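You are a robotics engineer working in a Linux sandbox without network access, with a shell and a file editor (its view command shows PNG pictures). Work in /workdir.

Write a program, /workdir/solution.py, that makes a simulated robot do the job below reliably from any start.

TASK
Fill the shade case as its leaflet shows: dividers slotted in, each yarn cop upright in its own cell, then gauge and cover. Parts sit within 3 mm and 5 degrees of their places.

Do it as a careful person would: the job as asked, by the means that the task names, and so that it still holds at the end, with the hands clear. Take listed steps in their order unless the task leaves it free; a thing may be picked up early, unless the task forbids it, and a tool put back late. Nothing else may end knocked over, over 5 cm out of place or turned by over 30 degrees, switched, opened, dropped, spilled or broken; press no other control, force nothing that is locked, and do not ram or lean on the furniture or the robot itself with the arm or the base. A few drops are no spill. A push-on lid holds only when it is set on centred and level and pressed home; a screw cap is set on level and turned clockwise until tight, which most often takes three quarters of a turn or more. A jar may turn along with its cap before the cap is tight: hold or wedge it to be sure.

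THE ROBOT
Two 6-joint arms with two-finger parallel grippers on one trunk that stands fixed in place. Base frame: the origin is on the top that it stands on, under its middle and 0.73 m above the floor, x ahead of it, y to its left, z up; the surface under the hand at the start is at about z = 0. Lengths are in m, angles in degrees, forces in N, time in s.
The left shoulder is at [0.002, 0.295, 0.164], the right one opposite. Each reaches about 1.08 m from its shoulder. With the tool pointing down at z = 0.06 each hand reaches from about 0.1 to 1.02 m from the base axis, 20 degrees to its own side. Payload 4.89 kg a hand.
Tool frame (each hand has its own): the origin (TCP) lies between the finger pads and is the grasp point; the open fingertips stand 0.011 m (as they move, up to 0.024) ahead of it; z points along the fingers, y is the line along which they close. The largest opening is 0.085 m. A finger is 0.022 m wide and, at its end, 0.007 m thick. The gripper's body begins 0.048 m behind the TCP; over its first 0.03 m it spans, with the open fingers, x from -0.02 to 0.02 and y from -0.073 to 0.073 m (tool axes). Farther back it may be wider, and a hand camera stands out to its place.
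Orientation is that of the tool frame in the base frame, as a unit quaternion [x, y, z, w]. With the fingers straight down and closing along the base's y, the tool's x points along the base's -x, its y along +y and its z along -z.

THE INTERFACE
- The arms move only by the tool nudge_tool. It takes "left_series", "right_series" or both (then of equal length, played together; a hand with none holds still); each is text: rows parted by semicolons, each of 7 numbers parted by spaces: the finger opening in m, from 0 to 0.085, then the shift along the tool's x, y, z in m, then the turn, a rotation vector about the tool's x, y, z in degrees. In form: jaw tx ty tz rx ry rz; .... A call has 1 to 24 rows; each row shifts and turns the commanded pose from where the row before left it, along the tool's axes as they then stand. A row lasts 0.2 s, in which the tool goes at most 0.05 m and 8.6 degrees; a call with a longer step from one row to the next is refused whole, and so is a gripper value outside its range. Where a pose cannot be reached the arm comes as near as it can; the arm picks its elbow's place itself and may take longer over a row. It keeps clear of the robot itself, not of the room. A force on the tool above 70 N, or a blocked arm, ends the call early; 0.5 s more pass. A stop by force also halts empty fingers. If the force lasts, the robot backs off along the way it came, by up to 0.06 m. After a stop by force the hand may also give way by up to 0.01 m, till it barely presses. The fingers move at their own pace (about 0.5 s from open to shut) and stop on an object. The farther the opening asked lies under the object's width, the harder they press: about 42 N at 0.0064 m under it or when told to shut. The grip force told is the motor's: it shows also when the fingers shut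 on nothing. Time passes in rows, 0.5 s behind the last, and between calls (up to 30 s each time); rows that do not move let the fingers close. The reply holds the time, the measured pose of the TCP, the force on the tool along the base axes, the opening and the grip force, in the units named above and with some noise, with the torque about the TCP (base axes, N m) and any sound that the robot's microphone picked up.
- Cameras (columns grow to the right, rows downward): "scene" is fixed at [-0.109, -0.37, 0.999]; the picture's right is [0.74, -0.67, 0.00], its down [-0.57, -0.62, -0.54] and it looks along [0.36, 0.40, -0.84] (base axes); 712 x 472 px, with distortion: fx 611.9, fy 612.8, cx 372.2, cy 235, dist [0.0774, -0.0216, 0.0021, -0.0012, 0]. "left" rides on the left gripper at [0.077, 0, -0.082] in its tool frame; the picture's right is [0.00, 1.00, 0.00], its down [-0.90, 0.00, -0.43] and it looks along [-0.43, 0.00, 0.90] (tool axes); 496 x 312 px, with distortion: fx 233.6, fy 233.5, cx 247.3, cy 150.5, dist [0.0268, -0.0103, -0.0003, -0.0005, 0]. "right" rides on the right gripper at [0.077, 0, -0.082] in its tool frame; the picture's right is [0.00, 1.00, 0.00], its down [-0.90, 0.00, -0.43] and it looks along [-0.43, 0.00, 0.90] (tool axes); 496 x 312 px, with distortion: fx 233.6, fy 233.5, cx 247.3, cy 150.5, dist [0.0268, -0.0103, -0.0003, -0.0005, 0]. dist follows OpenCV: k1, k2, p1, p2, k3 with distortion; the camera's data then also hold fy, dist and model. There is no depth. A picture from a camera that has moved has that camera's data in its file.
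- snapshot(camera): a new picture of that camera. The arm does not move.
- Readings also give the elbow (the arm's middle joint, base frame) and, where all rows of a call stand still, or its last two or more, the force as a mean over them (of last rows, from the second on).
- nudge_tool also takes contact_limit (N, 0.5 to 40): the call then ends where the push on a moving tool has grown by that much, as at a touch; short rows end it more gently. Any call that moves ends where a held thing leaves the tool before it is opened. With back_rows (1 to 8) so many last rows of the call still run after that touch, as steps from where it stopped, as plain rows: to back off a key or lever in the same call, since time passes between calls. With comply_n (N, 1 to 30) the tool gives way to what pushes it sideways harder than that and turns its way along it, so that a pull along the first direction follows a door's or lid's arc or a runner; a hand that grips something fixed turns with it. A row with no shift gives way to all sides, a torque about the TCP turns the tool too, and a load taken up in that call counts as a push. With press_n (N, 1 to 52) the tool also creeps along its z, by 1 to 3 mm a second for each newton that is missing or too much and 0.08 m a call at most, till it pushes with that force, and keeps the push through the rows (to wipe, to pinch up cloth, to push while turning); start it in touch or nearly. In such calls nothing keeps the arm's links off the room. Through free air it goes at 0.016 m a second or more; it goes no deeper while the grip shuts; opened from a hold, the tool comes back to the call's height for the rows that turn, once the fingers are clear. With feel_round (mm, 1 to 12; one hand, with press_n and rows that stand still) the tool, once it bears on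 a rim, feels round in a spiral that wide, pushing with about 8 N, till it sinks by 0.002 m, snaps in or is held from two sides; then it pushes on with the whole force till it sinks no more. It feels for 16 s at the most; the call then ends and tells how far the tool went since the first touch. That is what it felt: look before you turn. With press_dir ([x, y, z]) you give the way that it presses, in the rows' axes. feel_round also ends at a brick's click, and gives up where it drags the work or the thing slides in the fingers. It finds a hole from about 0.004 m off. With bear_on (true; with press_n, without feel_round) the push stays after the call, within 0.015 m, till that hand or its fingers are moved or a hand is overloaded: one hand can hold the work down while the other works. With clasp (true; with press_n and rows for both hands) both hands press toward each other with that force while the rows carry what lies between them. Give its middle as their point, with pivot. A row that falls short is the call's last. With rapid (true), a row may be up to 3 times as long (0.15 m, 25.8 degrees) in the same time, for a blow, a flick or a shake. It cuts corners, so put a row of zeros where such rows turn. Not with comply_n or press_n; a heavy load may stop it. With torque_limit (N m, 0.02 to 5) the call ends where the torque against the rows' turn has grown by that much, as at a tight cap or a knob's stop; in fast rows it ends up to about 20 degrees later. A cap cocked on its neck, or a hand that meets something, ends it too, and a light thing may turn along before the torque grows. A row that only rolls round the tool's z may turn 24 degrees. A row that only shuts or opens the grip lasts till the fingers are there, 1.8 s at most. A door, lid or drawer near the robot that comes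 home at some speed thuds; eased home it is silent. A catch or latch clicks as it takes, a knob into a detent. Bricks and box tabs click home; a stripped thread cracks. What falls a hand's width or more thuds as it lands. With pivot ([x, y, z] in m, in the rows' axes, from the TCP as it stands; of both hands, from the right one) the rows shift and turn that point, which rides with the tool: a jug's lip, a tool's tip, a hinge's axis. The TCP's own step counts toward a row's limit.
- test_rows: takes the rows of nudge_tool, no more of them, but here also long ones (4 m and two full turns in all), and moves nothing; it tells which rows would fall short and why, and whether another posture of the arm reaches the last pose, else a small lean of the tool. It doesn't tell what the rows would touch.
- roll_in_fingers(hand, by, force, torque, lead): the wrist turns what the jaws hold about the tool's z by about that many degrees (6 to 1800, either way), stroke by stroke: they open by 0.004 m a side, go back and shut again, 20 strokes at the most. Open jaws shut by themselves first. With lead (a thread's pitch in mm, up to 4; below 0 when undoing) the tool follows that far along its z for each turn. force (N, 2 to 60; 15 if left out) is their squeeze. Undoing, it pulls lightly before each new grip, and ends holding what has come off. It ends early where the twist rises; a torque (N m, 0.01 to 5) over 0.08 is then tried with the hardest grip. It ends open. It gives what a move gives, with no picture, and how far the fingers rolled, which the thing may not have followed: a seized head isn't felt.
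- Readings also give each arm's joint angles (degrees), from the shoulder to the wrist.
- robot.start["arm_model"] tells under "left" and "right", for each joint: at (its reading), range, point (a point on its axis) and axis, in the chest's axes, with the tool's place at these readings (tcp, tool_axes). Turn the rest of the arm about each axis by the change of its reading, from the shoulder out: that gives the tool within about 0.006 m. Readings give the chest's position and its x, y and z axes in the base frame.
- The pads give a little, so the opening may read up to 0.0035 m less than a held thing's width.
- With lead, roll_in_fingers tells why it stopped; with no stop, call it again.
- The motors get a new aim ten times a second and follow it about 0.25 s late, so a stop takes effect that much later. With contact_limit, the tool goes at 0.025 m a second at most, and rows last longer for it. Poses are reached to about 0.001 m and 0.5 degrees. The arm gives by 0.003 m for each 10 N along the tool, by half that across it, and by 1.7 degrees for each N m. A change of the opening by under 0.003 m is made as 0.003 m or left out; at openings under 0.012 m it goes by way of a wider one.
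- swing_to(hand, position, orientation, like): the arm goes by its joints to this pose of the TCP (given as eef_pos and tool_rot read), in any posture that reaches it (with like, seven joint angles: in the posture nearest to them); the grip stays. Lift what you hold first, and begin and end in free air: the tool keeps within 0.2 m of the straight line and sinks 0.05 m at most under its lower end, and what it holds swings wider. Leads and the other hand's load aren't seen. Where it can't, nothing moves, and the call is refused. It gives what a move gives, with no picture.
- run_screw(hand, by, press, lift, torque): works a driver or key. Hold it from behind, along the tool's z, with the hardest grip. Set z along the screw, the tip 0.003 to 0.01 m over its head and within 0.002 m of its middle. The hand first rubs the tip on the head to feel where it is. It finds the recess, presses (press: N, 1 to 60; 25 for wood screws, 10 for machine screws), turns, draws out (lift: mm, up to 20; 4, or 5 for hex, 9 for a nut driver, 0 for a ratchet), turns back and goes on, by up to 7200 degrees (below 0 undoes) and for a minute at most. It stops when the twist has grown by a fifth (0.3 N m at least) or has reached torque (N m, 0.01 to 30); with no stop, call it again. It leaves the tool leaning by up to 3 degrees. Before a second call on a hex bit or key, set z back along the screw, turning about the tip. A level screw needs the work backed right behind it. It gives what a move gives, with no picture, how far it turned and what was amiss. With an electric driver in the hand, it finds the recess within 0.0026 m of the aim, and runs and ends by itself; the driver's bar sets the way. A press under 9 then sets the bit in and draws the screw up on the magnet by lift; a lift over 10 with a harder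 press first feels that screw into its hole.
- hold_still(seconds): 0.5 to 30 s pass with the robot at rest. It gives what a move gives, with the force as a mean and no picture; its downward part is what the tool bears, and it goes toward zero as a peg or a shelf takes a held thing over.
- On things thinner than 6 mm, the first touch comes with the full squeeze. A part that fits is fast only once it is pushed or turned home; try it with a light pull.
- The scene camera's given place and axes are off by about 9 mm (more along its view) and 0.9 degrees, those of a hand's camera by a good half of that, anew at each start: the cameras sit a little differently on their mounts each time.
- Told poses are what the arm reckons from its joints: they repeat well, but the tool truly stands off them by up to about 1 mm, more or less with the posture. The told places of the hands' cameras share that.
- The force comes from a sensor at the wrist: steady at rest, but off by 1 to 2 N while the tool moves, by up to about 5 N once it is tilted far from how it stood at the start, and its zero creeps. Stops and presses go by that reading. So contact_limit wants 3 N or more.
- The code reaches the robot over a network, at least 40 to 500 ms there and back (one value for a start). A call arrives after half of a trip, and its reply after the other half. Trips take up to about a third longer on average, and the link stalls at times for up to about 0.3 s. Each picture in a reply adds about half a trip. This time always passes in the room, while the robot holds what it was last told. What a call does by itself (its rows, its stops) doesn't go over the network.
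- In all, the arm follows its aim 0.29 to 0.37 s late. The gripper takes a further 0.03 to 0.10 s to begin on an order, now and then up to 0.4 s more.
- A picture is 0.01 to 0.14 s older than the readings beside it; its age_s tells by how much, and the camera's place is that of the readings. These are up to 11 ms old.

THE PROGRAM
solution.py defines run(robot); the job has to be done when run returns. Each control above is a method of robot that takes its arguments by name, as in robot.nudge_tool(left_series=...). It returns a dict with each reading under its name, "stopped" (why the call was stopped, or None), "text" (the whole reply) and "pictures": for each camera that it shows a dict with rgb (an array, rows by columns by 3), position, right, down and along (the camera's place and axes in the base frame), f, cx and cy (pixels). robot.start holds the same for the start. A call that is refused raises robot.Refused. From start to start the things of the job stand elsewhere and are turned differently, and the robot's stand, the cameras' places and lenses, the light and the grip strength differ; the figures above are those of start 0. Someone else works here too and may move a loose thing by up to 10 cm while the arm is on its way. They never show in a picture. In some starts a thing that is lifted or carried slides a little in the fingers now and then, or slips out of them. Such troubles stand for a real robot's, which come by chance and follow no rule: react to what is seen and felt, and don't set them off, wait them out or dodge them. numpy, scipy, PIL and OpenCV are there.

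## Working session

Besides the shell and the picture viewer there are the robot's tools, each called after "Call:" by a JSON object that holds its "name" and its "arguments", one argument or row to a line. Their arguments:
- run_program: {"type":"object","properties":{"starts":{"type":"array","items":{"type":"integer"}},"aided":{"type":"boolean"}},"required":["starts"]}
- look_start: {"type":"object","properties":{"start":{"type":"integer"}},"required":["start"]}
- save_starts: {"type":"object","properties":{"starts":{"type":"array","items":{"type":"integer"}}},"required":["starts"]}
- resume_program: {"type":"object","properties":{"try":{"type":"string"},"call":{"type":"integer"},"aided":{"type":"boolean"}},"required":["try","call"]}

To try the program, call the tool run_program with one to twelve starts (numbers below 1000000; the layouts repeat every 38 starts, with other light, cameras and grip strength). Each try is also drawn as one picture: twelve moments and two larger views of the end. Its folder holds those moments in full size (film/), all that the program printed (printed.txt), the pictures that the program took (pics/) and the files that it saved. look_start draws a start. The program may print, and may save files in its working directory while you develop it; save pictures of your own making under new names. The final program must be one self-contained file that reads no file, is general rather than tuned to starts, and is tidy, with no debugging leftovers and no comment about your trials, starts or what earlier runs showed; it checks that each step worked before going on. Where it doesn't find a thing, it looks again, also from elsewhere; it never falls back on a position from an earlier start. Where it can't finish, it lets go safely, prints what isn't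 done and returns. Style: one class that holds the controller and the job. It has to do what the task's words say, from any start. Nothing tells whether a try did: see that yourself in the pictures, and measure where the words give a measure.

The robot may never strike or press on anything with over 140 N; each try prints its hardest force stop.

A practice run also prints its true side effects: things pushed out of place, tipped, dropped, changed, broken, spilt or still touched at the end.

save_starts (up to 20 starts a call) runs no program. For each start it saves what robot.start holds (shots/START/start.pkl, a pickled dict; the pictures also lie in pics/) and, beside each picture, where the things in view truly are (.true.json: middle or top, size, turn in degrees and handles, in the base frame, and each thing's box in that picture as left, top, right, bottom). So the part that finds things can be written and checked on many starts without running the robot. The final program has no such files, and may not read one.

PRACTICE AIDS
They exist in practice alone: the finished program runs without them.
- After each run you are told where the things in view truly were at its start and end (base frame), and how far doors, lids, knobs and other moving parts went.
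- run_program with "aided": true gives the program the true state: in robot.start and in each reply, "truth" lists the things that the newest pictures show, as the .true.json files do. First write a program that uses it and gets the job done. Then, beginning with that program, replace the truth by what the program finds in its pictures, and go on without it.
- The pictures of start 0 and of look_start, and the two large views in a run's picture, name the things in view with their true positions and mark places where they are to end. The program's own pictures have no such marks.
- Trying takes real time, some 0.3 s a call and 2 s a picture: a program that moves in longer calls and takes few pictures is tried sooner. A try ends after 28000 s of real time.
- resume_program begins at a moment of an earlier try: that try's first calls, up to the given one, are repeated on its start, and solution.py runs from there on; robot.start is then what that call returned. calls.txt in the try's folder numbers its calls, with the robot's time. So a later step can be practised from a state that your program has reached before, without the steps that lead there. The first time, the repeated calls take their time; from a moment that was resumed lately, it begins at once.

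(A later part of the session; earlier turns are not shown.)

```bash
cd /workdir && cat src/35_cops.py src/40_kit.py src/45_grips.py
```

```text
# ---------------------------------------------------------------- the parts, as they look

def rings(profile, count):
    """Points and normals on a cop, for rings given as (radius, height over its foot, the normal's lean)."""
    spins = turn(Z, np.arange(count) * 360 / count)
    return (np.concatenate([spins @ (radius * X + (height - 0.0345) * Z) for radius, height, _ in profile]),
            np.concatenate([spins @ turn(Y, -lean) @ X for _, _, lean in profile]))


def box_skin(kind, offset):
    """Points and normals on a part's faces or, with an offset, that far out all round it."""
    points, normals = [], []
    for way in grid(*[[-1, 0, 1]] * 3):
        if np.abs(way).sum() == 1 or (offset and way.any()):
            spots = grid(*[[side * size / 2] if side else np.linspace(-size / 2, size / 2, int(size / 0.014) + 3)[1:-1]
                           for side, size in zip(way, SIZE[kind])])
            points, normals = points + list(spots + offset * unit(way)), normals + [unit(way)] * len(spots)
    return np.array(points), np.array(normals)


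def rectangle(half_x, half_y, height, count, sign=1):
    """The lines round a level rectangle, each with the way out of it (or into it)."""
    across = max(4, int(count * half_y / half_x))
    return [line for s in (1, -1) for line in (
        ((0.003 - half_x, s * half_y, height), (half_x - 0.003, s * half_y, height), count, sign * s * Y),
        ((s * half_x, -0.7 * half_y, height), (s * half_x, 0.7 * half_y, height), across, sign * s * X))]


# For each kind: where its colour shows (weight 1) and where it does not.
SKINS = {kind: [(1, *box_skin(kind, 0)), (-1, *box_skin(kind, 0.004))] for kind in ("long", "short", "gauge")}
SKINS["cop"] = [(1, *rings([(0.0175, height, 0) for height in (0.009, 0.022, 0.036, 0.05)] + [(0.012, 0.059, 45)], 10)),
                (-0.15, *rings([(0.012, 0, -90), (0.003, 0.069, 90)], 4)),
                (-1, *rings([(0.022, height, 0) for height in (0.01, 0.03, 0.05)]
                            + [(0.017, 0.064, 45), (0.014, 0.067, 70), (0.018, -0.002, -45), (0.012, -0.002, -85)], 12))]
YARN = rings([(0.017, 0.004, 0), (0.018, 0.008, 0), (0.018, 0.054, 0), (0.0063, 0.065, 0)], 36)[0]
TIP = rings([(0.006, 0.065, 0), (0.006, 0.0675, 0), (0.004, 0.069, 0)], 24)[0]
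KNOB = rings([(0.0125, 0.0715, 0), (0.0125, 0.0835, 0), (0.0105, 0.0875, 0)], 24)[0]
SLOTS = [((c + s * 0.0023, -0.001, 0.015), (c + s * 0.0023, 0.001, 0.015), 2, -s * X) for c in (-0.05, 0, 0.05) for s in (1, -1)]
TOP_EDGES = {"long": along_lines(rectangle(0.1005, 0.002, 0.015, 24) + SLOTS),
             "short": along_lines(rectangle(0.0755, 0.002, 0.015, 24)),
             "cover": along_lines(rectangle(0.111, 0.094, 0.0245, 20) + rectangle(0.108, 0.091, 0.0245, 20, -1))}


def likeness(view, colour):
    """For each pixel, how likely it shows yarn of that colour, or brass."""
    if not hasattr(view, "likeness"):
        smooth, chances = cv2.GaussianBlur(view.tones, (0, 0), 0.7), {}
        for name, tone in {**YARNS, **BACKGROUNDS}.items():
            light, red, yellow = np.moveaxis(smooth - np.float32(tone), -1, 0)
            width = float(0.04 + 0.2 * np.hypot(tone[1], tone[2]))
            misfit = np.maximum(light / 0.25, -light / 0.45) ** 2 + (red ** 2 + yellow ** 2) / width ** 2
            chances[name] = (1 + misfit / 8) ** -5 / width
        total = sum(chances.values()) + 0.01
        pale = (chances["white"] + chances["grey"]) * np.where(view.rgb[..., 0] > 250, np.float32(0.4), np.float32(1))
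        view.likeness = {name: chance / total for name, chance in {**chances, "white": pale, "grey": pale}.items()}
        view.likeness["brass"] = np.clip(5 * (smooth[..., 2] - smooth[..., 1] + 0.3 * np.maximum(smooth[..., 0], 0)) - 1, 0, 1)
    return view.likeness[colour]


def lightness(views, pose):
    """How light a cop's yarn is against the bench round it."""
    levels, (_, points, normals) = [], SKINS["cop"][0]
    for view in views:
        skin = apply(pose, points)
        skin = skin[(dot(normals @ pose[:3, :3].T, unit(view.pose[:3, 3] - skin)) > 0.3) & in_sight(view, skin)]
        bench = pose[:3, 3] * [1, 1, 0] + turn(Z, np.arange(0, 360, 15)) @ (0.04 * X) + MAT * Z
        bench = bench[in_sight(view, bench)]
        if len(skin) > 8 and len(bench) > 8:
            levels.append(np.percentile(sample(view.tones, project(view, skin))[:, 0], 80)
                          - np.percentile(sample(view.tones, project(view, bench))[:, 0], 70))
    return np.median(levels) if levels else np.nan


def scores(views, part, poses, solids=()):
    """How well the colours bear out a part at each pose (0 to 1), and how many pictures' worth of it is in sight."""
    total = worth = np.zeros(len(poses))
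    for view in views:
        if not in_sight(view, poses[:, :3, 3]).any():
            continue
        eye, score = unit(apply(inverse(poses), view.pose[None, :3, 3])[:, 0]), 0.0
        for sign, points, normals in SKINS[part.kind][::-1]:
            facing = eye @ normals.T
            weights = np.maximum(0.35 - np.abs(facing) if sign == -1 else facing - 0.1, 0)
            spots = apply(poses, points)[weights > 0]
            values, seen = np.zeros(weights.shape), weights.copy()
            values[weights > 0] = sample(likeness(view, part.colour), project(view, spots))
            seen[weights > 0] *= in_sight(view, spots, solids)
            score = score + sign * dot(values, seen) / (seen.sum(1) + 1e-9)
        share = seen.sum(1) / weights.sum(1)
        total, worth = total + share * score, worth + share
    return total / (worth + 0.3), worth


def contrast(view, first, second):
    """An image that falls by 1 from where the picture has the first tones to where it has the second."""
    change = np.subtract(first, second)
    direction = change * (0.25, 1, 1)
    return view.tones @ np.float32(direction / (direction @ change))


def part_edges(view, pose, part, solids):
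    """The edges of a part that stand out in this view; of a cop among the others in the case, only its tip does."""
    if part.kind == "cop":
        (yarn, round_yarn), (tip, round_tip) = outline(view, pose, YARN, solids), outline(view, pose, TIP, solids, 16)
        bare, backed = inside(view, pose, TIP, yarn) < -1.5, inside(view, pose, YARN, tip) > 1.5
        edges = [(contrast(view, TIP_TONES, YARNS[part.colour]), 0.06, tip[backed], round_tip[backed]),
                 (contrast(view, YARNS[part.colour], 0), 0.06, yarn[bare], round_yarn[bare])]
        return edges[:1] if part.done else edges
    if part.kind == "gauge":
        points, normals = outline(view, pose, grid(*np.outer(SIZE["gauge"], [-0.5, 0.5])), solids)
        upper = points[:, 2] > -0.008
        return [(view.tones @ np.float32([0.4, -1, 1]), 0.03, points[upper], normals[upper])]
    edges = seen_edges(view, pose, *TOP_EDGES[part.kind], solids)
    if part.kind == "cover":
        return [(view.tones[..., 2], 0.03, *edges), (view.tones[..., 1], 0.02, *outline(view, pose, KNOB, solids))]
    return [(view.light, 0.02, *edges)]


def fit_part(views, part, pose, spread, solids=(), axes=np.eye(3), rounds=((4, 4), (0, 3), (0, 2))):
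    """Refines a part's pose on its edges. spread is for a shift along and a turn about the given axes."""
    middle = frame(pose[:3, 3], axes)

    def place(values, view):
        return middle @ nudged(values[:6]) @ inverse(middle) @ pose, view.pose

    values, met, tried = fit_edges(views, lambda view, at: part_edges(view, at, part, solids), place, spread, rounds)
    return Record(pose=place(values, views[0])[0], share=met / max(tried, 1), tried=tried)


# ---------------------------------------------------------------- searching

# What a find must reach: the score of its colour, the share of its edges that are met, and their product.
LEAST = {"cop": (0.3, 0.42, 0.19), "gauge": (0.18, 0.52, 0.12)}


def ground(case, points):
    """The height of what a thing stands on at these points."""
    x, y = np.moveaxis(apply(inverse(case), points), -1, 0)[:2]
    return np.where((abs(x) < 0.075) & (abs(y) < 0.1), CASE_FLOOR, MAT * ((x > -0.179) & (abs(y) < 0.439)))


def resting(kind, case, places):
    """Poses at rest, from rows of x, y, yaw and lean. What neither stands nor lies is propped on the mat's edge."""
    x, y, yaw, lean = np.transpose(places)
    axes = turn(Z, yaw) @ turn(X, lean)
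    height = ground(case, np.stack([x, y, 0 * x], 1)) * (lean % 90 == 0) + np.abs(axes[:, 2]) @ SIZE[kind] / 2
    return frame(np.stack([x, y, height], 1), axes)


def find_by_colour(views, part, case, area, solids, count):
    """The likeliest poses of a cop or the gauge within an area, standing or lying, as (score, pose)."""
    plan = from_above(views, lambda view: likeness(view, part.colour), 0.032, np.add(area, [-0.04, 0.04] * 2), 0.004)
    blobs = cv2.morphologyEx(cv2.GaussianBlur(plan.values, (0, 0), 2), cv2.MORPH_TOPHAT, np.ones((15, 15)))
    blobs = np.pad(blobs[10:-10, 10:-10], 10)
    blobs[blobs > 0.08] *= distance_to(solids, plan.points[blobs > 0.08]) > (0.012 if part.kind == "cop" else 0.03)
    random, found = np.random.default_rng(0), []
    for _ in range(count):
        seed = plan.points[np.unravel_index(blobs.argmax(), blobs.shape)]
        if blobs.max() <= 0.08:
            break
        options, ways = [], [(0, 0), (0, 90), (180, 90)]
        if part.kind == "cop" and set(ground(case, seed + grid([-0.03, 0.03], [-0.03, 0.03], [0]))) == {0, MAT}:
            ways += [(0, 22), (180, 22)]
        for yaw, lean in ways:
            best = grid([seed[0]], [seed[1]], yaw + np.arange(0, 180, 15), [lean])
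            for spread in (0.01, 0.005, 0.0025, 0.0012):
                trials = np.r_[best, best[np.arange(48) % len(best)] + random.normal(0, [spread, spread, 2000 * spread, 0], (48, 4))]
                marks = scores(views, part, resting(part.kind, case, trials))[0]
                best = trials[np.argsort(-marks)[:4]]
            options.append((marks.max() - 0.03 * (lean == 22), resting(part.kind, case, best[:1])[0]))
        score, pose = max(options, key=lambda option: option[0])
        blobs[distance_to([solid(pose, SIZE[part.kind]), solid(frame(seed), (0, 0, 0))], plan.points) < 0.025] = 0
        if all(np.linalg.norm(pose[:3, 3] - other[:3, 3]) > 0.03 for _, other in found):
            found.append((score, pose))
    return sorted(found, key=lambda option: -option[0])


def thin_lines(views, channel, height, area, solids):
    """A map, at that height, of what stands out as a thin line in one of the tones."""
    def feature(view):
        return np.minimum(cv2.morphologyEx(view.tones[..., channel], cv2.MORPH_TOPHAT, np.ones((15, 15))), 0.5)

    return from_above(views, feature, height, area, 0.002, solids)


def find_dividers(views, area, solids):
    """The likeliest dividers that stand on the mat, by their light top edges, as (kind, pose)."""
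    def pattern(x, y):
        return (x < 0.07) * (1.0 * (y < 0.002) - ((y > 0.004) & (y < 0.009)))

    plan, found = thin_lines(views, 0, 0.041, area, solids), []
    for score, pose in best_matches(plan, pattern, 0.075, np.arange(-90, 90, 2), 7, 0.14):
        steps = np.arange(-0.15, 0.1501, 0.002)
        spots = (apply(pose, grid(steps, [-0.007, -0.002, 0, 0.002, 0.007], [0])) - plan.points[0, 0]) / plan.cell
        values = sample(plan.values, spots[:, 1::-1]).reshape(-1, 5)
        present = np.clip(4 * (values[:, 1:4].max(1) - values[:, ::4].mean(1)) / score - 1.8, -1, 1)
        _, kind, middle = max((present[np.abs(steps - middle) < SIZE[kind][0] / 2].sum(), kind, middle)
                              for kind in ("long", "short") for middle in steps[np.abs(steps) < 0.05])
        if score > 0.15 and distance_to(solids, pose[:3, 3]) > 0.005:
            found.append((kind, pose @ frame((middle, 0, -0.015))))
    return found


def find_cover(views, area, solids):
    """The likeliest pose of the cover on the bench, by its brass frame."""
    def pattern(x, y):
        beyond = np.abs(np.maximum(x - 0.1095, y - 0.0925))
        return 1.0 * (beyond < 0.002) - ((beyond > 0.003) & (beyond < 0.007))

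    return best_matches(thin_lines(views, 2, 0.0865, area, solids), pattern, 0.155, np.arange(-90, 90, 2))[0][1] @ frame(-0.0245 * Z)


# ---------------------------------------------------------------- holding

HALF_TURN = frame(axes=turn(Z, 180))
PLATES = ("long", "short", "gauge")
WIDTH = {"long": 0.004, "short": 0.004, "gauge": 0.005, "cop": 0.036, "cover": 0.025}
TAKE = {"long": 0.02, "short": 0.02, "gauge": 0.02, "cop": 0.052, "cover": 0.05}
RELEASE = {"long": 0.014, "short": 0.014, "gauge": 0.0125, "cop": 0.044, "cover": 0.05}


def grips(kind):
    """The ways to hold a part, as its poses in the tool frame, and how much each is to be avoided."""
    def grip(ahead, lean, point, spin=0):
        return frame(ahead * Z, turn(Y, lean) @ turn(X, 180) @ turn(Z, spin)) @ frame(-np.array(point))

    if kind == "cop":
        ways = [(grip(0.014, lean, (0, 0, 0.0095)) if abs(lean) < 30 else grip(0.016, lean, (0, 0, 0.013)), abs(lean) / 40)
                for lean in (0, 12, -12, 25, -25, 40, -40, 55, -55, 70, -70, 80, -80, 95, -95, 110, -110, 125, -125)]
    elif kind == "cover":
        ways = [(grip(0, 0, (0, 0, 0.054), spin), 0.3 * (spin != 90)) for spin in range(0, 180, 30)]
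    else:
        best, others = {"long": (0.025, (-0.035, -0.025, 0, 0.035)), "short": (0, (-0.008, 0.008, 0.048)), "gauge": (0, ())}[kind]
        ways = [(grip(0.016, lean, (x, 0, SIZE[kind][2] / 2 - 0.006 + 0.002 * (kind == "gauge"))), 40 * abs(x - best) + abs(lean) / 10)
                for x in (best, *others) for lean in (0, 15, -15, 30, -30)]
    if kind != "cop":
        ways += [(held_as @ HALF_TURN, dislike) for held_as, dislike in ways]
    return np.array([way[0] for way in ways]), np.array([way[1] for way in ways])


def alike(kind):
    """The turns about its own axis that make no difference to a part."""
    return frame(axes=turn(Z, np.arange(0, 360, 15 if kind == "cop" else 360)))


def shapes(kind, pose, shrink=0.0):
    """The solids that make up a part."""
    if kind == "cover":
        return [solid(pose @ frame(-0.014 * Z), (*SIZE[kind][:2], 0.078)), solid(pose, (0.025, 0.025, SIZE[kind][2]), True)]
    return [solid(pose, np.subtract(SIZE[kind], shrink * (kind == "cop")), kind == "cop")]


def lowest(poses, spheres):
    """The height of the lowest point of spheres that ride on poses."""
    return (apply(poses, spheres[:, :3])[..., 2] - spheres[:, 3]).min(-1)


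def way_in(kind, poses, tools):
    """For parts at poses and the tool poses that grip them: the way in along the fingers, then up until all is clear."""
    low = lowest(tools, hand_spheres(TAKE[kind]))
    hover = np.maximum((CLEAR - low) / np.maximum(-tools[..., 2, 2], 0.45), 0.05)[..., None]
    rise = np.maximum(CLEAR - np.minimum(lowest(poses, hull(kind)), low), 0.02)[..., None]
    return np.stack([tools @ frame(-share * hover * Z) for share in (1, 0.5, 0.2, 0)]
                    + [frame(share * rise * Z) @ tools for share in (0.3, 1)], -3)


def way_out(kind, poses, tools):
    """For parts set down at poses by the tool: the way down from where they are clear, and the empty hand's way back."""
    fingers = hand_spheres(RELEASE[kind])
    back = tools @ frame(-0.045 * Z)
    rise = np.maximum(CLEAR - np.minimum(lowest(poses, hull(kind)), lowest(tools, fingers)), 0.02)[..., None]
    return np.stack([frame(rise * Z) @ tools, frame(0.3 * rise * Z) @ tools, tools, tools @ frame(-0.02 * Z), back,
                     frame(np.maximum(CLEAR + 0.01 - lowest(back, fingers), 0)[..., None] * Z) @ back], -3)


def settled(kind, case, pose):
    """The pose at rest on the bench that is meant by a measured one, if there is one near it."""
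    lean = np.degrees(np.arccos(np.clip(pose[2, 2], -1, 1)))
    level = np.cross(Z, pose[:3, 2]) if lean > 45 else pose[:3, 0]
    rest = resting(kind, case, [(*pose[:2, 3], np.degrees(np.arctan2(level[1], level[0])), 90 * (lean > 45))])[0]
    return rest if abs(lean - 90 * (lean > 45)) < 5 and abs(rest[2, 3] - pose[2, 3]) < 0.004 else pose


def parts_in_order():
    """The parts in the leaflet's order, each with its place in the case's frame."""
    def part(name, kind, x, y, yaw=0, colour=None):
        return Record(name=name, kind=kind, colour=colour, pose=None, last=None, grip=None, done=False, racked=True,
                      failures=dict.fromkeys(HANDS, 0), home=frame((x, y, CASE_FLOOR + SIZE[kind][2] / 2), turn(Z, yaw)))

    return ([part(f"{where} long divider", "long", x, 0, 90) for where, x in (("back", 0.025), ("front", -0.025))]
            + [part(f"{where} short divider", "short", 0, y) for where, y in (("left", 0.05), ("middle", 0), ("right", -0.05))]
            + [part(f"{colour} cop", "cop", x, y, colour=colour) for colour, (x, y) in zip(YARNS, grid(ROWS, COLUMNS))]
            + [part("gauge", "gauge", GAUGE_SLOT, 0, 90, "brass"), part("cover", "cover", -0.008, 0, 90)])
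```

```bash
cd /workdir && cat src/50_motion.py src/60_plan.py
```

```text
class Unfinished(Exception):
    """The job cannot be carried on."""


class ShadeCaseJob:
    """Drives the two arms, keeps track of the parts on the bench and fills the case."""

    def __init__(self, robot):
        self.robot = robot
        self.state = robot.start
        self.random = np.random.default_rng(0)
        self.aim = {hand: self.measured(hand) for hand in HANDS}
        self.jaw = {hand: OPEN for hand in HANDS}
        self.held = {hand: None for hand in HANDS}
        self.rest = {hand: None for hand in HANDS}
        self.mount = {hand: np.eye(4) for hand in HANDS}
        self.case = None
        self.parts = parts_in_order()
        self.racks = []

    # ------------------------------------------------------------ moving

    def measured(self, hand):
        return frame(self.state[hand + "_eef_pos"], Rotation.from_quat(self.state[hand + "_tool_rot"]).as_matrix())

    def joints(self, hand):
        return np.radians(np.delete(self.state[hand + "_joint angles"], 2))

    def opening(self, hand):
        return self.state[hand + "_width"]

    def send(self, hand, poses, still=0, **options):
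        """Plays poses as rows, then stands still for some rows; tells whether all of them ran."""
        poses = np.concatenate([poses, np.repeat(poses[-1:], still, 0)])
        for rows in np.array_split(poses, -(-len(poses) // 24)):
            steps = np.hstack(difference(np.concatenate([self.aim[hand][None], rows[:-1]]), rows))
            text = "; ".join(" ".join(f"{value:.6f}" for value in (self.jaw[hand], *step)) for step in steps)
            try:
                self.state = self.robot.nudge_tool(**{hand + "_series": text}, **options)
            except self.robot.Refused:
                return False
            shift, rotation = difference(rows[-1], self.measured(hand))
            ended = self.state["stopped"] or np.linalg.norm(shift) > 0.008 or np.linalg.norm(rotation) > 4
            self.aim[hand], self.rest[hand] = self.measured(hand) if ended else rows[-1], None
            if ended:
                return False
        return True

    def straight(self, hand, goal, step=0.025, **options):
        shift, rotation = difference(self.aim[hand], goal)
        count = int(max(np.linalg.norm(shift) / step, np.linalg.norm(rotation) / 6)) + 1
        return self.send(hand, between(self.aim[hand], goal, np.arange(1, count + 1) / count), **options)

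    def position(self, hand, goal):
        """Takes the tool, in free air, to a pose as exactly as it goes."""
        for _ in range(3):
            if not self.straight(hand, goal, still=1):
                return False
            shift, rotation = difference(goal, self.measured(hand))
            if np.abs(shift).max() < 0.0005 and np.abs(rotation).max() < 0.3:
                break
            self.aim[hand] = self.measured(hand)
        return True

    def set_jaw(self, hand, opening):
        self.jaw[hand] = opening
        self.send(hand, self.aim[hand][None], still=1)

    def travel(self, hand, goal):
        """Takes the arm to these joint angles by a way that is clear of everything; tells whether it got there."""
        corners = None if np.isnan(goal).any() else self.route(hand, goal)
        if corners is None:
            return False
        legs = []
        for way in map(joint_line, corners, corners[1:]):
            poses = arm_shape(hand, way)[0]
            shift, rotation = difference(poses[:-1], poses[1:])
            rows = np.r_[0, np.cumsum(np.maximum(np.linalg.norm(shift, axis=1) / 0.045, np.linalg.norm(rotation, axis=1) / 8))]
            marks = np.interp(np.linspace(0, rows[-1] + 2, int(rows[-1]) + 4)[1:], [0, 1.5, rows[-1] + 1.0, rows[-1] + 2],
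                              [0, min(0.5, rows[-1] / 3), max(rows[-1] - 0.2, rows[-1] / 2), rows[-1]])
            legs.append(np.stack([np.interp(marks, rows, angles) for angles in way.T], 1))
        self.aim[hand] = self.measured(hand)
        return self.send(hand, arm_shape(hand, np.concatenate(legs))[0], still=2)

    def route(self, hand, goal):
        """The corners, as joint angles, of a way from here to the goal that keeps clear of everything, or None."""
        ends, load = np.stack([self.joints(hand), goal]), self.held[hand]
        spheres = hand_spheres(max(self.opening(hand), self.jaw[hand]))
        spheres = np.r_[spheres, carried(load.grip, hull(load.kind))] if load else spheres
        solids, other = self.solids(load), self.body(other_hand(hand))

        def margins(joints):
            moving, room = self.clearance(hand, joints, spheres, solids)
            return np.stack([room, gap_between(moving, other) - 0.012, (moving[..., 2] - moving[..., 3]).min(-1) - CLEAR + 0.01], 1)

        def free(joints):
            gone = np.linalg.norm(arm_shape(hand, joints)[0][:, :3, 3] - end_poses[:, None, :3, 3], axis=-1)
            needed = np.minimum((at_ends[:, None] + gone[..., None] * [0.1, 0.1, 0.5]).min(0), 0.015) - 0.004
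            return (margins(joints) > needed).all(1)

        def reaches(a, b):
            return free(joint_line(a, b)[::5]).all() and free(joint_line(a, b)).all()

        def grow(tree, towards):
            branch = min(tree, key=lambda branch: np.linalg.norm((branch[-1] - towards) * JOINT_WEIGHTS))
            line = joint_line(branch[-1], towards)
            blocked = next((k for k in range(0, len(line), 6) if not free(line[k:k + 6]).all()), None)
            if blocked != 0:
                tree.append(branch + [towards if blocked is None else line[blocked - 2]])
            return blocked is None

        end_poses, at_ends = arm_shape(hand, ends)[0], margins(ends)
        raised = [joints_for(hand, frame(height * Z) @ end_poses) for height in (0.03, 0.07, 0.15)]
        for detour in [[]] + [[pair[side]] for pair in raised[:2] for side in (0, 1)] + [list(pair) for pair in raised]:
            corners = [ends[0], *detour, ends[1]]
            if np.isfinite(corners).all() and all(map(reaches, corners, corners[1:])):
                return corners
        trees = [[ends[0]]], [[ends[1]]]
        for count in range(400):
            near, far = trees[count % 2], trees[1 - count % 2]
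            swing, size = self.random.normal(0, 0.35, 6), len(near)
            swing[3:] += [swing[1] + swing[2], 0, 0]
            middle = ends[0] + (ends[1] - ends[0]) * self.random.uniform(0, 1, 6)
            grow(near, np.clip(middle + swing + (RESTS[0] - middle) * self.random.uniform(0, 0.5) * [0, 1, 1, 1, 1, 0], JOINT_LOW, JOINT_HIGH))
            if len(near) > size and grow(far, near[-1][-1]):
                rest, corners = trees[0][-1] + trees[1][-1][-2::-1], [ends[0]]
                while len(rest) > 1:
                    rest = rest[next(k for k in range(len(rest) - 1, 0, -1) if k == 1 or reaches(rest[0], rest[k])):]
                    corners.append(rest[0])
                return corners
        return None

    def body(self, hand, joints=None):
        """The spheres that fill an arm and its hand, as they stand or at other joint angles."""
        tool, links = arm_shape(hand, self.joints(hand) if joints is None else joints)
        return np.concatenate([links, carried(tool, hand_spheres(self.opening(hand)))])

    def clearance(self, hand, joints, spheres, solids):
        """For rows of joint angles: the spheres that move, and how far they stay from the solids, the post and the arm itself."""
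        tool, links = arm_shape(hand, joints)
        moving = np.concatenate([links[:, 8:], carried(tool, spheres)], 1)
        own = gap_between(moving[:, 20:], links[:, :16]) - 0.027
        room = (distance_to(solids, moving[..., :3]) - moving[..., 3]).min(1)
        return moving, np.min([own, gap_between(moving, POST) - 0.003, room], 0)

    def solids(self, ignore=None):
        """Everything on and round the bench that the arms have to keep clear of."""
        if self.case is None:
            return [solid(frame((0.5, 0, 0)), (2, 2, 0.24)), solid(frame((0.5, -1.02, 0)), (2, 1, 2)),
                    solid(frame((1.2, 0, 0)), (1, 2, 2)), solid(frame((0.68, 0, 0)), (0.3, 0.7, 0.6))]
        loose = [part for part in self.parts if part.pose is not None and part is not ignore]
        return fixtures(self.case) + self.racks + [shape for part in loose for shape in shapes(part.kind, part.pose, 0.006 * part.done)]

    def rests(self, hand):
        """The places where an arm can wait, as indices into RESTS; the one where it is comes first."""
        free = self.clearance(hand, RESTS, hand_spheres(OPEN), self.solids())[1] > 0.015
        return sorted(np.flatnonzero(free), key=lambda index: index != self.rest[hand])

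    def park(self, hand, rest=None):
        """Takes an arm out of the way; tells whether it got there."""
        for index in self.rests(hand) if rest is None else [rest]:
            if self.rest[hand] == index or self.travel(hand, RESTS[index]):
                self.rest[hand] = index
                return True
        return False

    def go(self, hand, pose, rest):
        """Travels to a tool pose, with the other arm waiting at that rest."""
        other = other_hand(hand)
        return ((self.park(other, rest) or (not self.held[hand] and self.park(hand) and self.park(other, rest)))
                and self.travel(hand, joints_for(hand, pose)))

    # ------------------------------------------------------------ looking

    def snap(self, hand):
        """A picture from a hand's camera, with all that is needed to measure in it."""
        picture = self.robot.snapshot(camera=hand)["pictures"][hand]
        axes = Rotation.from_matrix(np.transpose([picture[name] for name in ("right", "down", "along")])).as_matrix()
        tool = self.measured(hand)
        view = Record(rgb=np.asarray(picture["rgb"]), told=frame(tool[:3, 3] + tool[:3, :3] @ CAMERA_AT, axes), tool=tool,
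                      focal=np.array([picture["f"], picture.get("fy", picture["f"])]),
                      centre=np.array([picture["cx"], picture["cy"]]), dist=np.array(picture.get("dist", [0.0] * 5)),
                      robot=np.concatenate([POST] + [self.body(side) for side in HANDS]))
        view.pose = view.told @ self.mount[hand]
        prepare(view, self.case, self.solids()[2:] if self.case is not None else ())
        return view

    def look(self, hand, target, offset, spread=25):
        """A picture of target, taken from as near to target + offset as the arm can put its camera, or None."""
        self.park(other_hand(hand))
        self.jaw[hand] = OPEN
        distance, wanted = np.linalg.norm(offset), -unit(np.asarray(offset, float))
        sights = unit(wanted + np.r_[np.zeros((1, 3)), self.random.normal(0, np.radians(spread) / 2, (40, 3))])
        sights, rolls = np.repeat(sights, 18, 0), np.tile(np.arange(0, 360, 20), len(sights))
        flat = unit(np.cross(sights, turn(Z, rolls) @ X))
        axes = np.stack([np.cross(flat, sights), flat, sights], -1) @ turn(Y, 30)
        joints = joints_for(hand, frame(target - distance * sights - axes @ CAMERA_AT, axes))
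        cost = 4 * np.arccos(np.clip(sights @ wanted, -1, 1)) + 0.5 * np.arccos(np.clip(-axes[:, 2, 2], -1, 1)) \
            + 0.3 * np.abs(joints - self.joints(hand)).max(1)
        order = np.array([index for index in np.argsort(cost) if np.isfinite(cost[index])][:300], int)
        if not len(order):
            return None
        moving, room = self.clearance(hand, joints[order], hand_spheres(OPEN), self.solids())
        lines = target - np.linspace(0.1, 0.8, 8)[:, None] * distance * sights[order][:, None]
        lines = np.concatenate([lines, np.full(lines.shape[:2] + (1,), 0.02)], -1)
        other = self.body(other_hand(hand))
        good = np.min([gap_between(lines, arm_shape(hand, joints[order])[1][:, :28]), gap_between(lines, other), room - 0.012,
                       gap_between(moving, other) - 0.025, (moving[..., 2] - moving[..., 3]).min(1) - CLEAR], 0) > 0
        for index in order[good][:3]:
            if self.travel(hand, joints[index]):
                return self.snap(hand)
        return None

    def looks(self, hand, sights):
        """The pictures that can be had of (target, offset) pairs."""
        return [view for view in (self.look(hand, np.array(target, float), offset) for target, offset in sights) if view]

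    # ------------------------------------------------------------ planning

    def judge(self, hand, ways, opening, part, held_as=None):
        """What it costs to run the tool along each of the ways (inf if it cannot), and where the other arm waits then."""
        shape, ways = ways.shape[:-3], ways.reshape((-1,) + ways.shape[-3:])
        joints = joints_for(hand, ways)
        costs, rests = np.full(len(ways), np.inf), np.zeros(len(ways), int)
        with np.errstate(invalid="ignore"):
            usable = np.flatnonzero(np.abs(np.diff(joints, axis=1)).max((1, 2)) < 0.9)
        solids, spheres, other = self.solids(part), hand_spheres(opening), other_hand(hand)
        room, swept = np.ones(len(usable)), np.zeros((len(usable), 0, 4))
        for step in np.argsort(ways[:, :, 2, 3].mean(0)):
            moving, margin = self.clearance(hand, joints[usable, step], spheres, solids)
            if held_as is not None and step > 3:
                load = apply(ways[usable, step] @ held_as.reshape(-1, 4, 4)[usable], hull(part.kind)[:, :3])
                margin = np.minimum(margin, distance_to(solids[2:], load).min(1) + 0.006)
            kept = margin > 0.0015
            usable, room = usable[kept], np.minimum(room, margin)[kept]
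            swept = np.concatenate([swept[kept], moving[kept][:, ::2]], 1)
        for rank, rest in enumerate(self.rests(other)):
            apart = gap_between(swept, self.body(other, RESTS[rest])) - 0.015
            cost = 250 * np.maximum(0.009 - np.minimum(room, apart), 0) + 0.3 * (rank > 0) \
                + 0.1 * np.abs(joints[usable, 0] - self.joints(hand)).max(1) + 3 * np.maximum(joints[usable, 0, 0] - 1.4, 0)
            better = (apart > 0) & (cost < costs[usable])
            costs[usable[better]], rests[usable[better]] = cost[better], rest
            usable, room, swept = (values[apart < 0.009] for values in (usable, room, swept))
        return costs.reshape(shape), rests.reshape(shape)

    def takes(self, hand, part, poses, held_as):
        """What it costs to take a part that is at each of the poses with each of the grips, and the other arm's rest."""
        tools = poses @ inverse(held_as)
        costs, rests = np.full(tools.shape[:-2], np.inf), np.zeros(tools.shape[:-2], int)
        steep = (-tools[..., 2, 2] > 0.45) & (np.abs(tools[..., 2, 1]) < 0.55)
        poses, held_as = (np.broadcast_to(values, tools.shape)[steep] for values in (poses, held_as))
        costs[steep], rests[steep] = self.judge(hand, way_in(part.kind, poses, tools[steep]), TAKE[part.kind], part, held_as)
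        return costs + 3 * np.abs(tools[..., 2, 1]), rests

    def puts(self, hand, part, poses, held_as):
        """What it costs to set a part down at each of the poses with each of the grips, and the other arm's rest."""
        tools = poses @ inverse(held_as)
        return self.judge(hand, way_out(part.kind, np.broadcast_to(poses, tools.shape), tools), RELEASE[part.kind], part)

    def destinations(self, part, home):
        """Lists of poses that a part may be taken to, the best list first, with the costs of the single poses."""
        if part.kind != "cop":
            poses = self.case @ part.home @ np.array([np.eye(4), HALF_TURN])
            yield "home", poses, np.where(poses[:, :3, 0] @ part.last[:3, 0] > 0, 0, np.inf if part.kind == "gauge" else 2)
            return
        if home:
            yield "home", self.case @ part.home @ alike("cop"), np.zeros(len(alike("cop")))
        spots = apply(self.case, grid(np.arange(-0.14, 0.18, 0.02), np.arange(-0.39, 0.4, 0.02), [0.022]))
        free = distance_to(self.solids(part)[2:], spots)
        reach, moved = (np.linalg.norm(spots[:, :2] - point[:2], axis=1) for point in (ARM_BASE, part.last[:, 3]))
        costs = 2.5 + moved + 2 * (moved < 0.1) - 20 * np.minimum(free, 0.1) + self.random.uniform(0, 0.2, len(spots))
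        chosen = []
        for index in np.argsort(costs):
            if free[index] > 0.045 and 0.3 < reach[index] < 0.85 and all(np.linalg.norm(spots[index] - spots[k]) > 0.07 for k in chosen):
                chosen.append(index)
        if not chosen:
            return
        places = np.array([(*spots[index, :2], yaw, 0) for index in chosen[:8] for yaw in range(0, 360, 30)])
        costs = np.repeat(costs[chosen[:8]], 12)
        yield "stand", resting("cop", self.case, places), costs + 3
        poses = resting("cop", self.case, places + (0, 0, 0, 90))[:, None] @ alike("cop")[[6, 18]]
        held_as = grips("cop")[0]
        onward = held_as[(-held_as[:, 2, 2] > 0.5) & (-held_as[:, 2, 2] < 0.8)][:, None, None]
        further = np.min([self.takes(hand, part, poses, onward)[0].min((0, 2)) for hand in HANDS], 0)
        yield "lay", poses.reshape(-1, 4, 4), np.repeat(costs + np.minimum(further, 6) + 4, 2)

    def plan(self, part, home=True):
        """Ways to take a part such that it can be set down at its place or else somewhere handier, the best first."""
        held_as, dislike = grips(part.kind)
        dislike = dislike + self.random.uniform(0, 0.5 * sum(part.failures.values()), len(dislike))
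        takes, plans = {}, []
        for name, targets, target_costs in self.destinations(part, home):
            for hand in HANDS:
                handicap = 0.7 * (hand == "left") + 1.5 * part.failures[hand]
                if hand not in takes:
                    takes[hand] = self.takes(hand, part, part.pose @ alike(part.kind), held_as[:, None])
                costs, rests = takes[hand]
                least = costs.min(1) + dislike + handicap
                for grip in np.argsort(least):
                    if least[grip] + target_costs.min() >= min([plan.cost + 1 for plan in plans] + [99]):
                        break
                    put = (target_costs + self.puts(hand, part, targets, held_as[grip])[0]).min()
                    plans += [Record(cost=costs[grip, way] + dislike[grip] + handicap + put, hand=hand, to=name, grip=held_as[grip],
                                     turned=alike(part.kind)[way], rest=rests[grip, way]) for way in np.argsort(costs[grip])[:2]]
            if min([plan.cost for plan in plans] + [99]) < 5:
                break
        return sorted((plan for plan in plans if np.isfinite(plan.cost)), key=lambda plan: plan.cost)[:8]

    def ranked(self, hand, part, name, poses, costs):
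        """The best of the poses to set the held part down at, as plans."""
        more, rests = self.puts(hand, part, poses, part.grip)
        costs = costs + more
        return [Record(cost=costs[k], to=name, target=poses[k], rest=rests[k]) for k in np.argsort(costs)[:5] if np.isfinite(costs[k])]

    def plan_put(self, hand, part, home):
        """Places to set the held part down at, the best first."""
        plans = []
        for destination in self.destinations(part, home):
            plans += self.ranked(hand, part, *destination)
            if any(plan.cost < 4 for plan in plans):
                break
        return sorted(plans, key=lambda plan: plan.cost)
```

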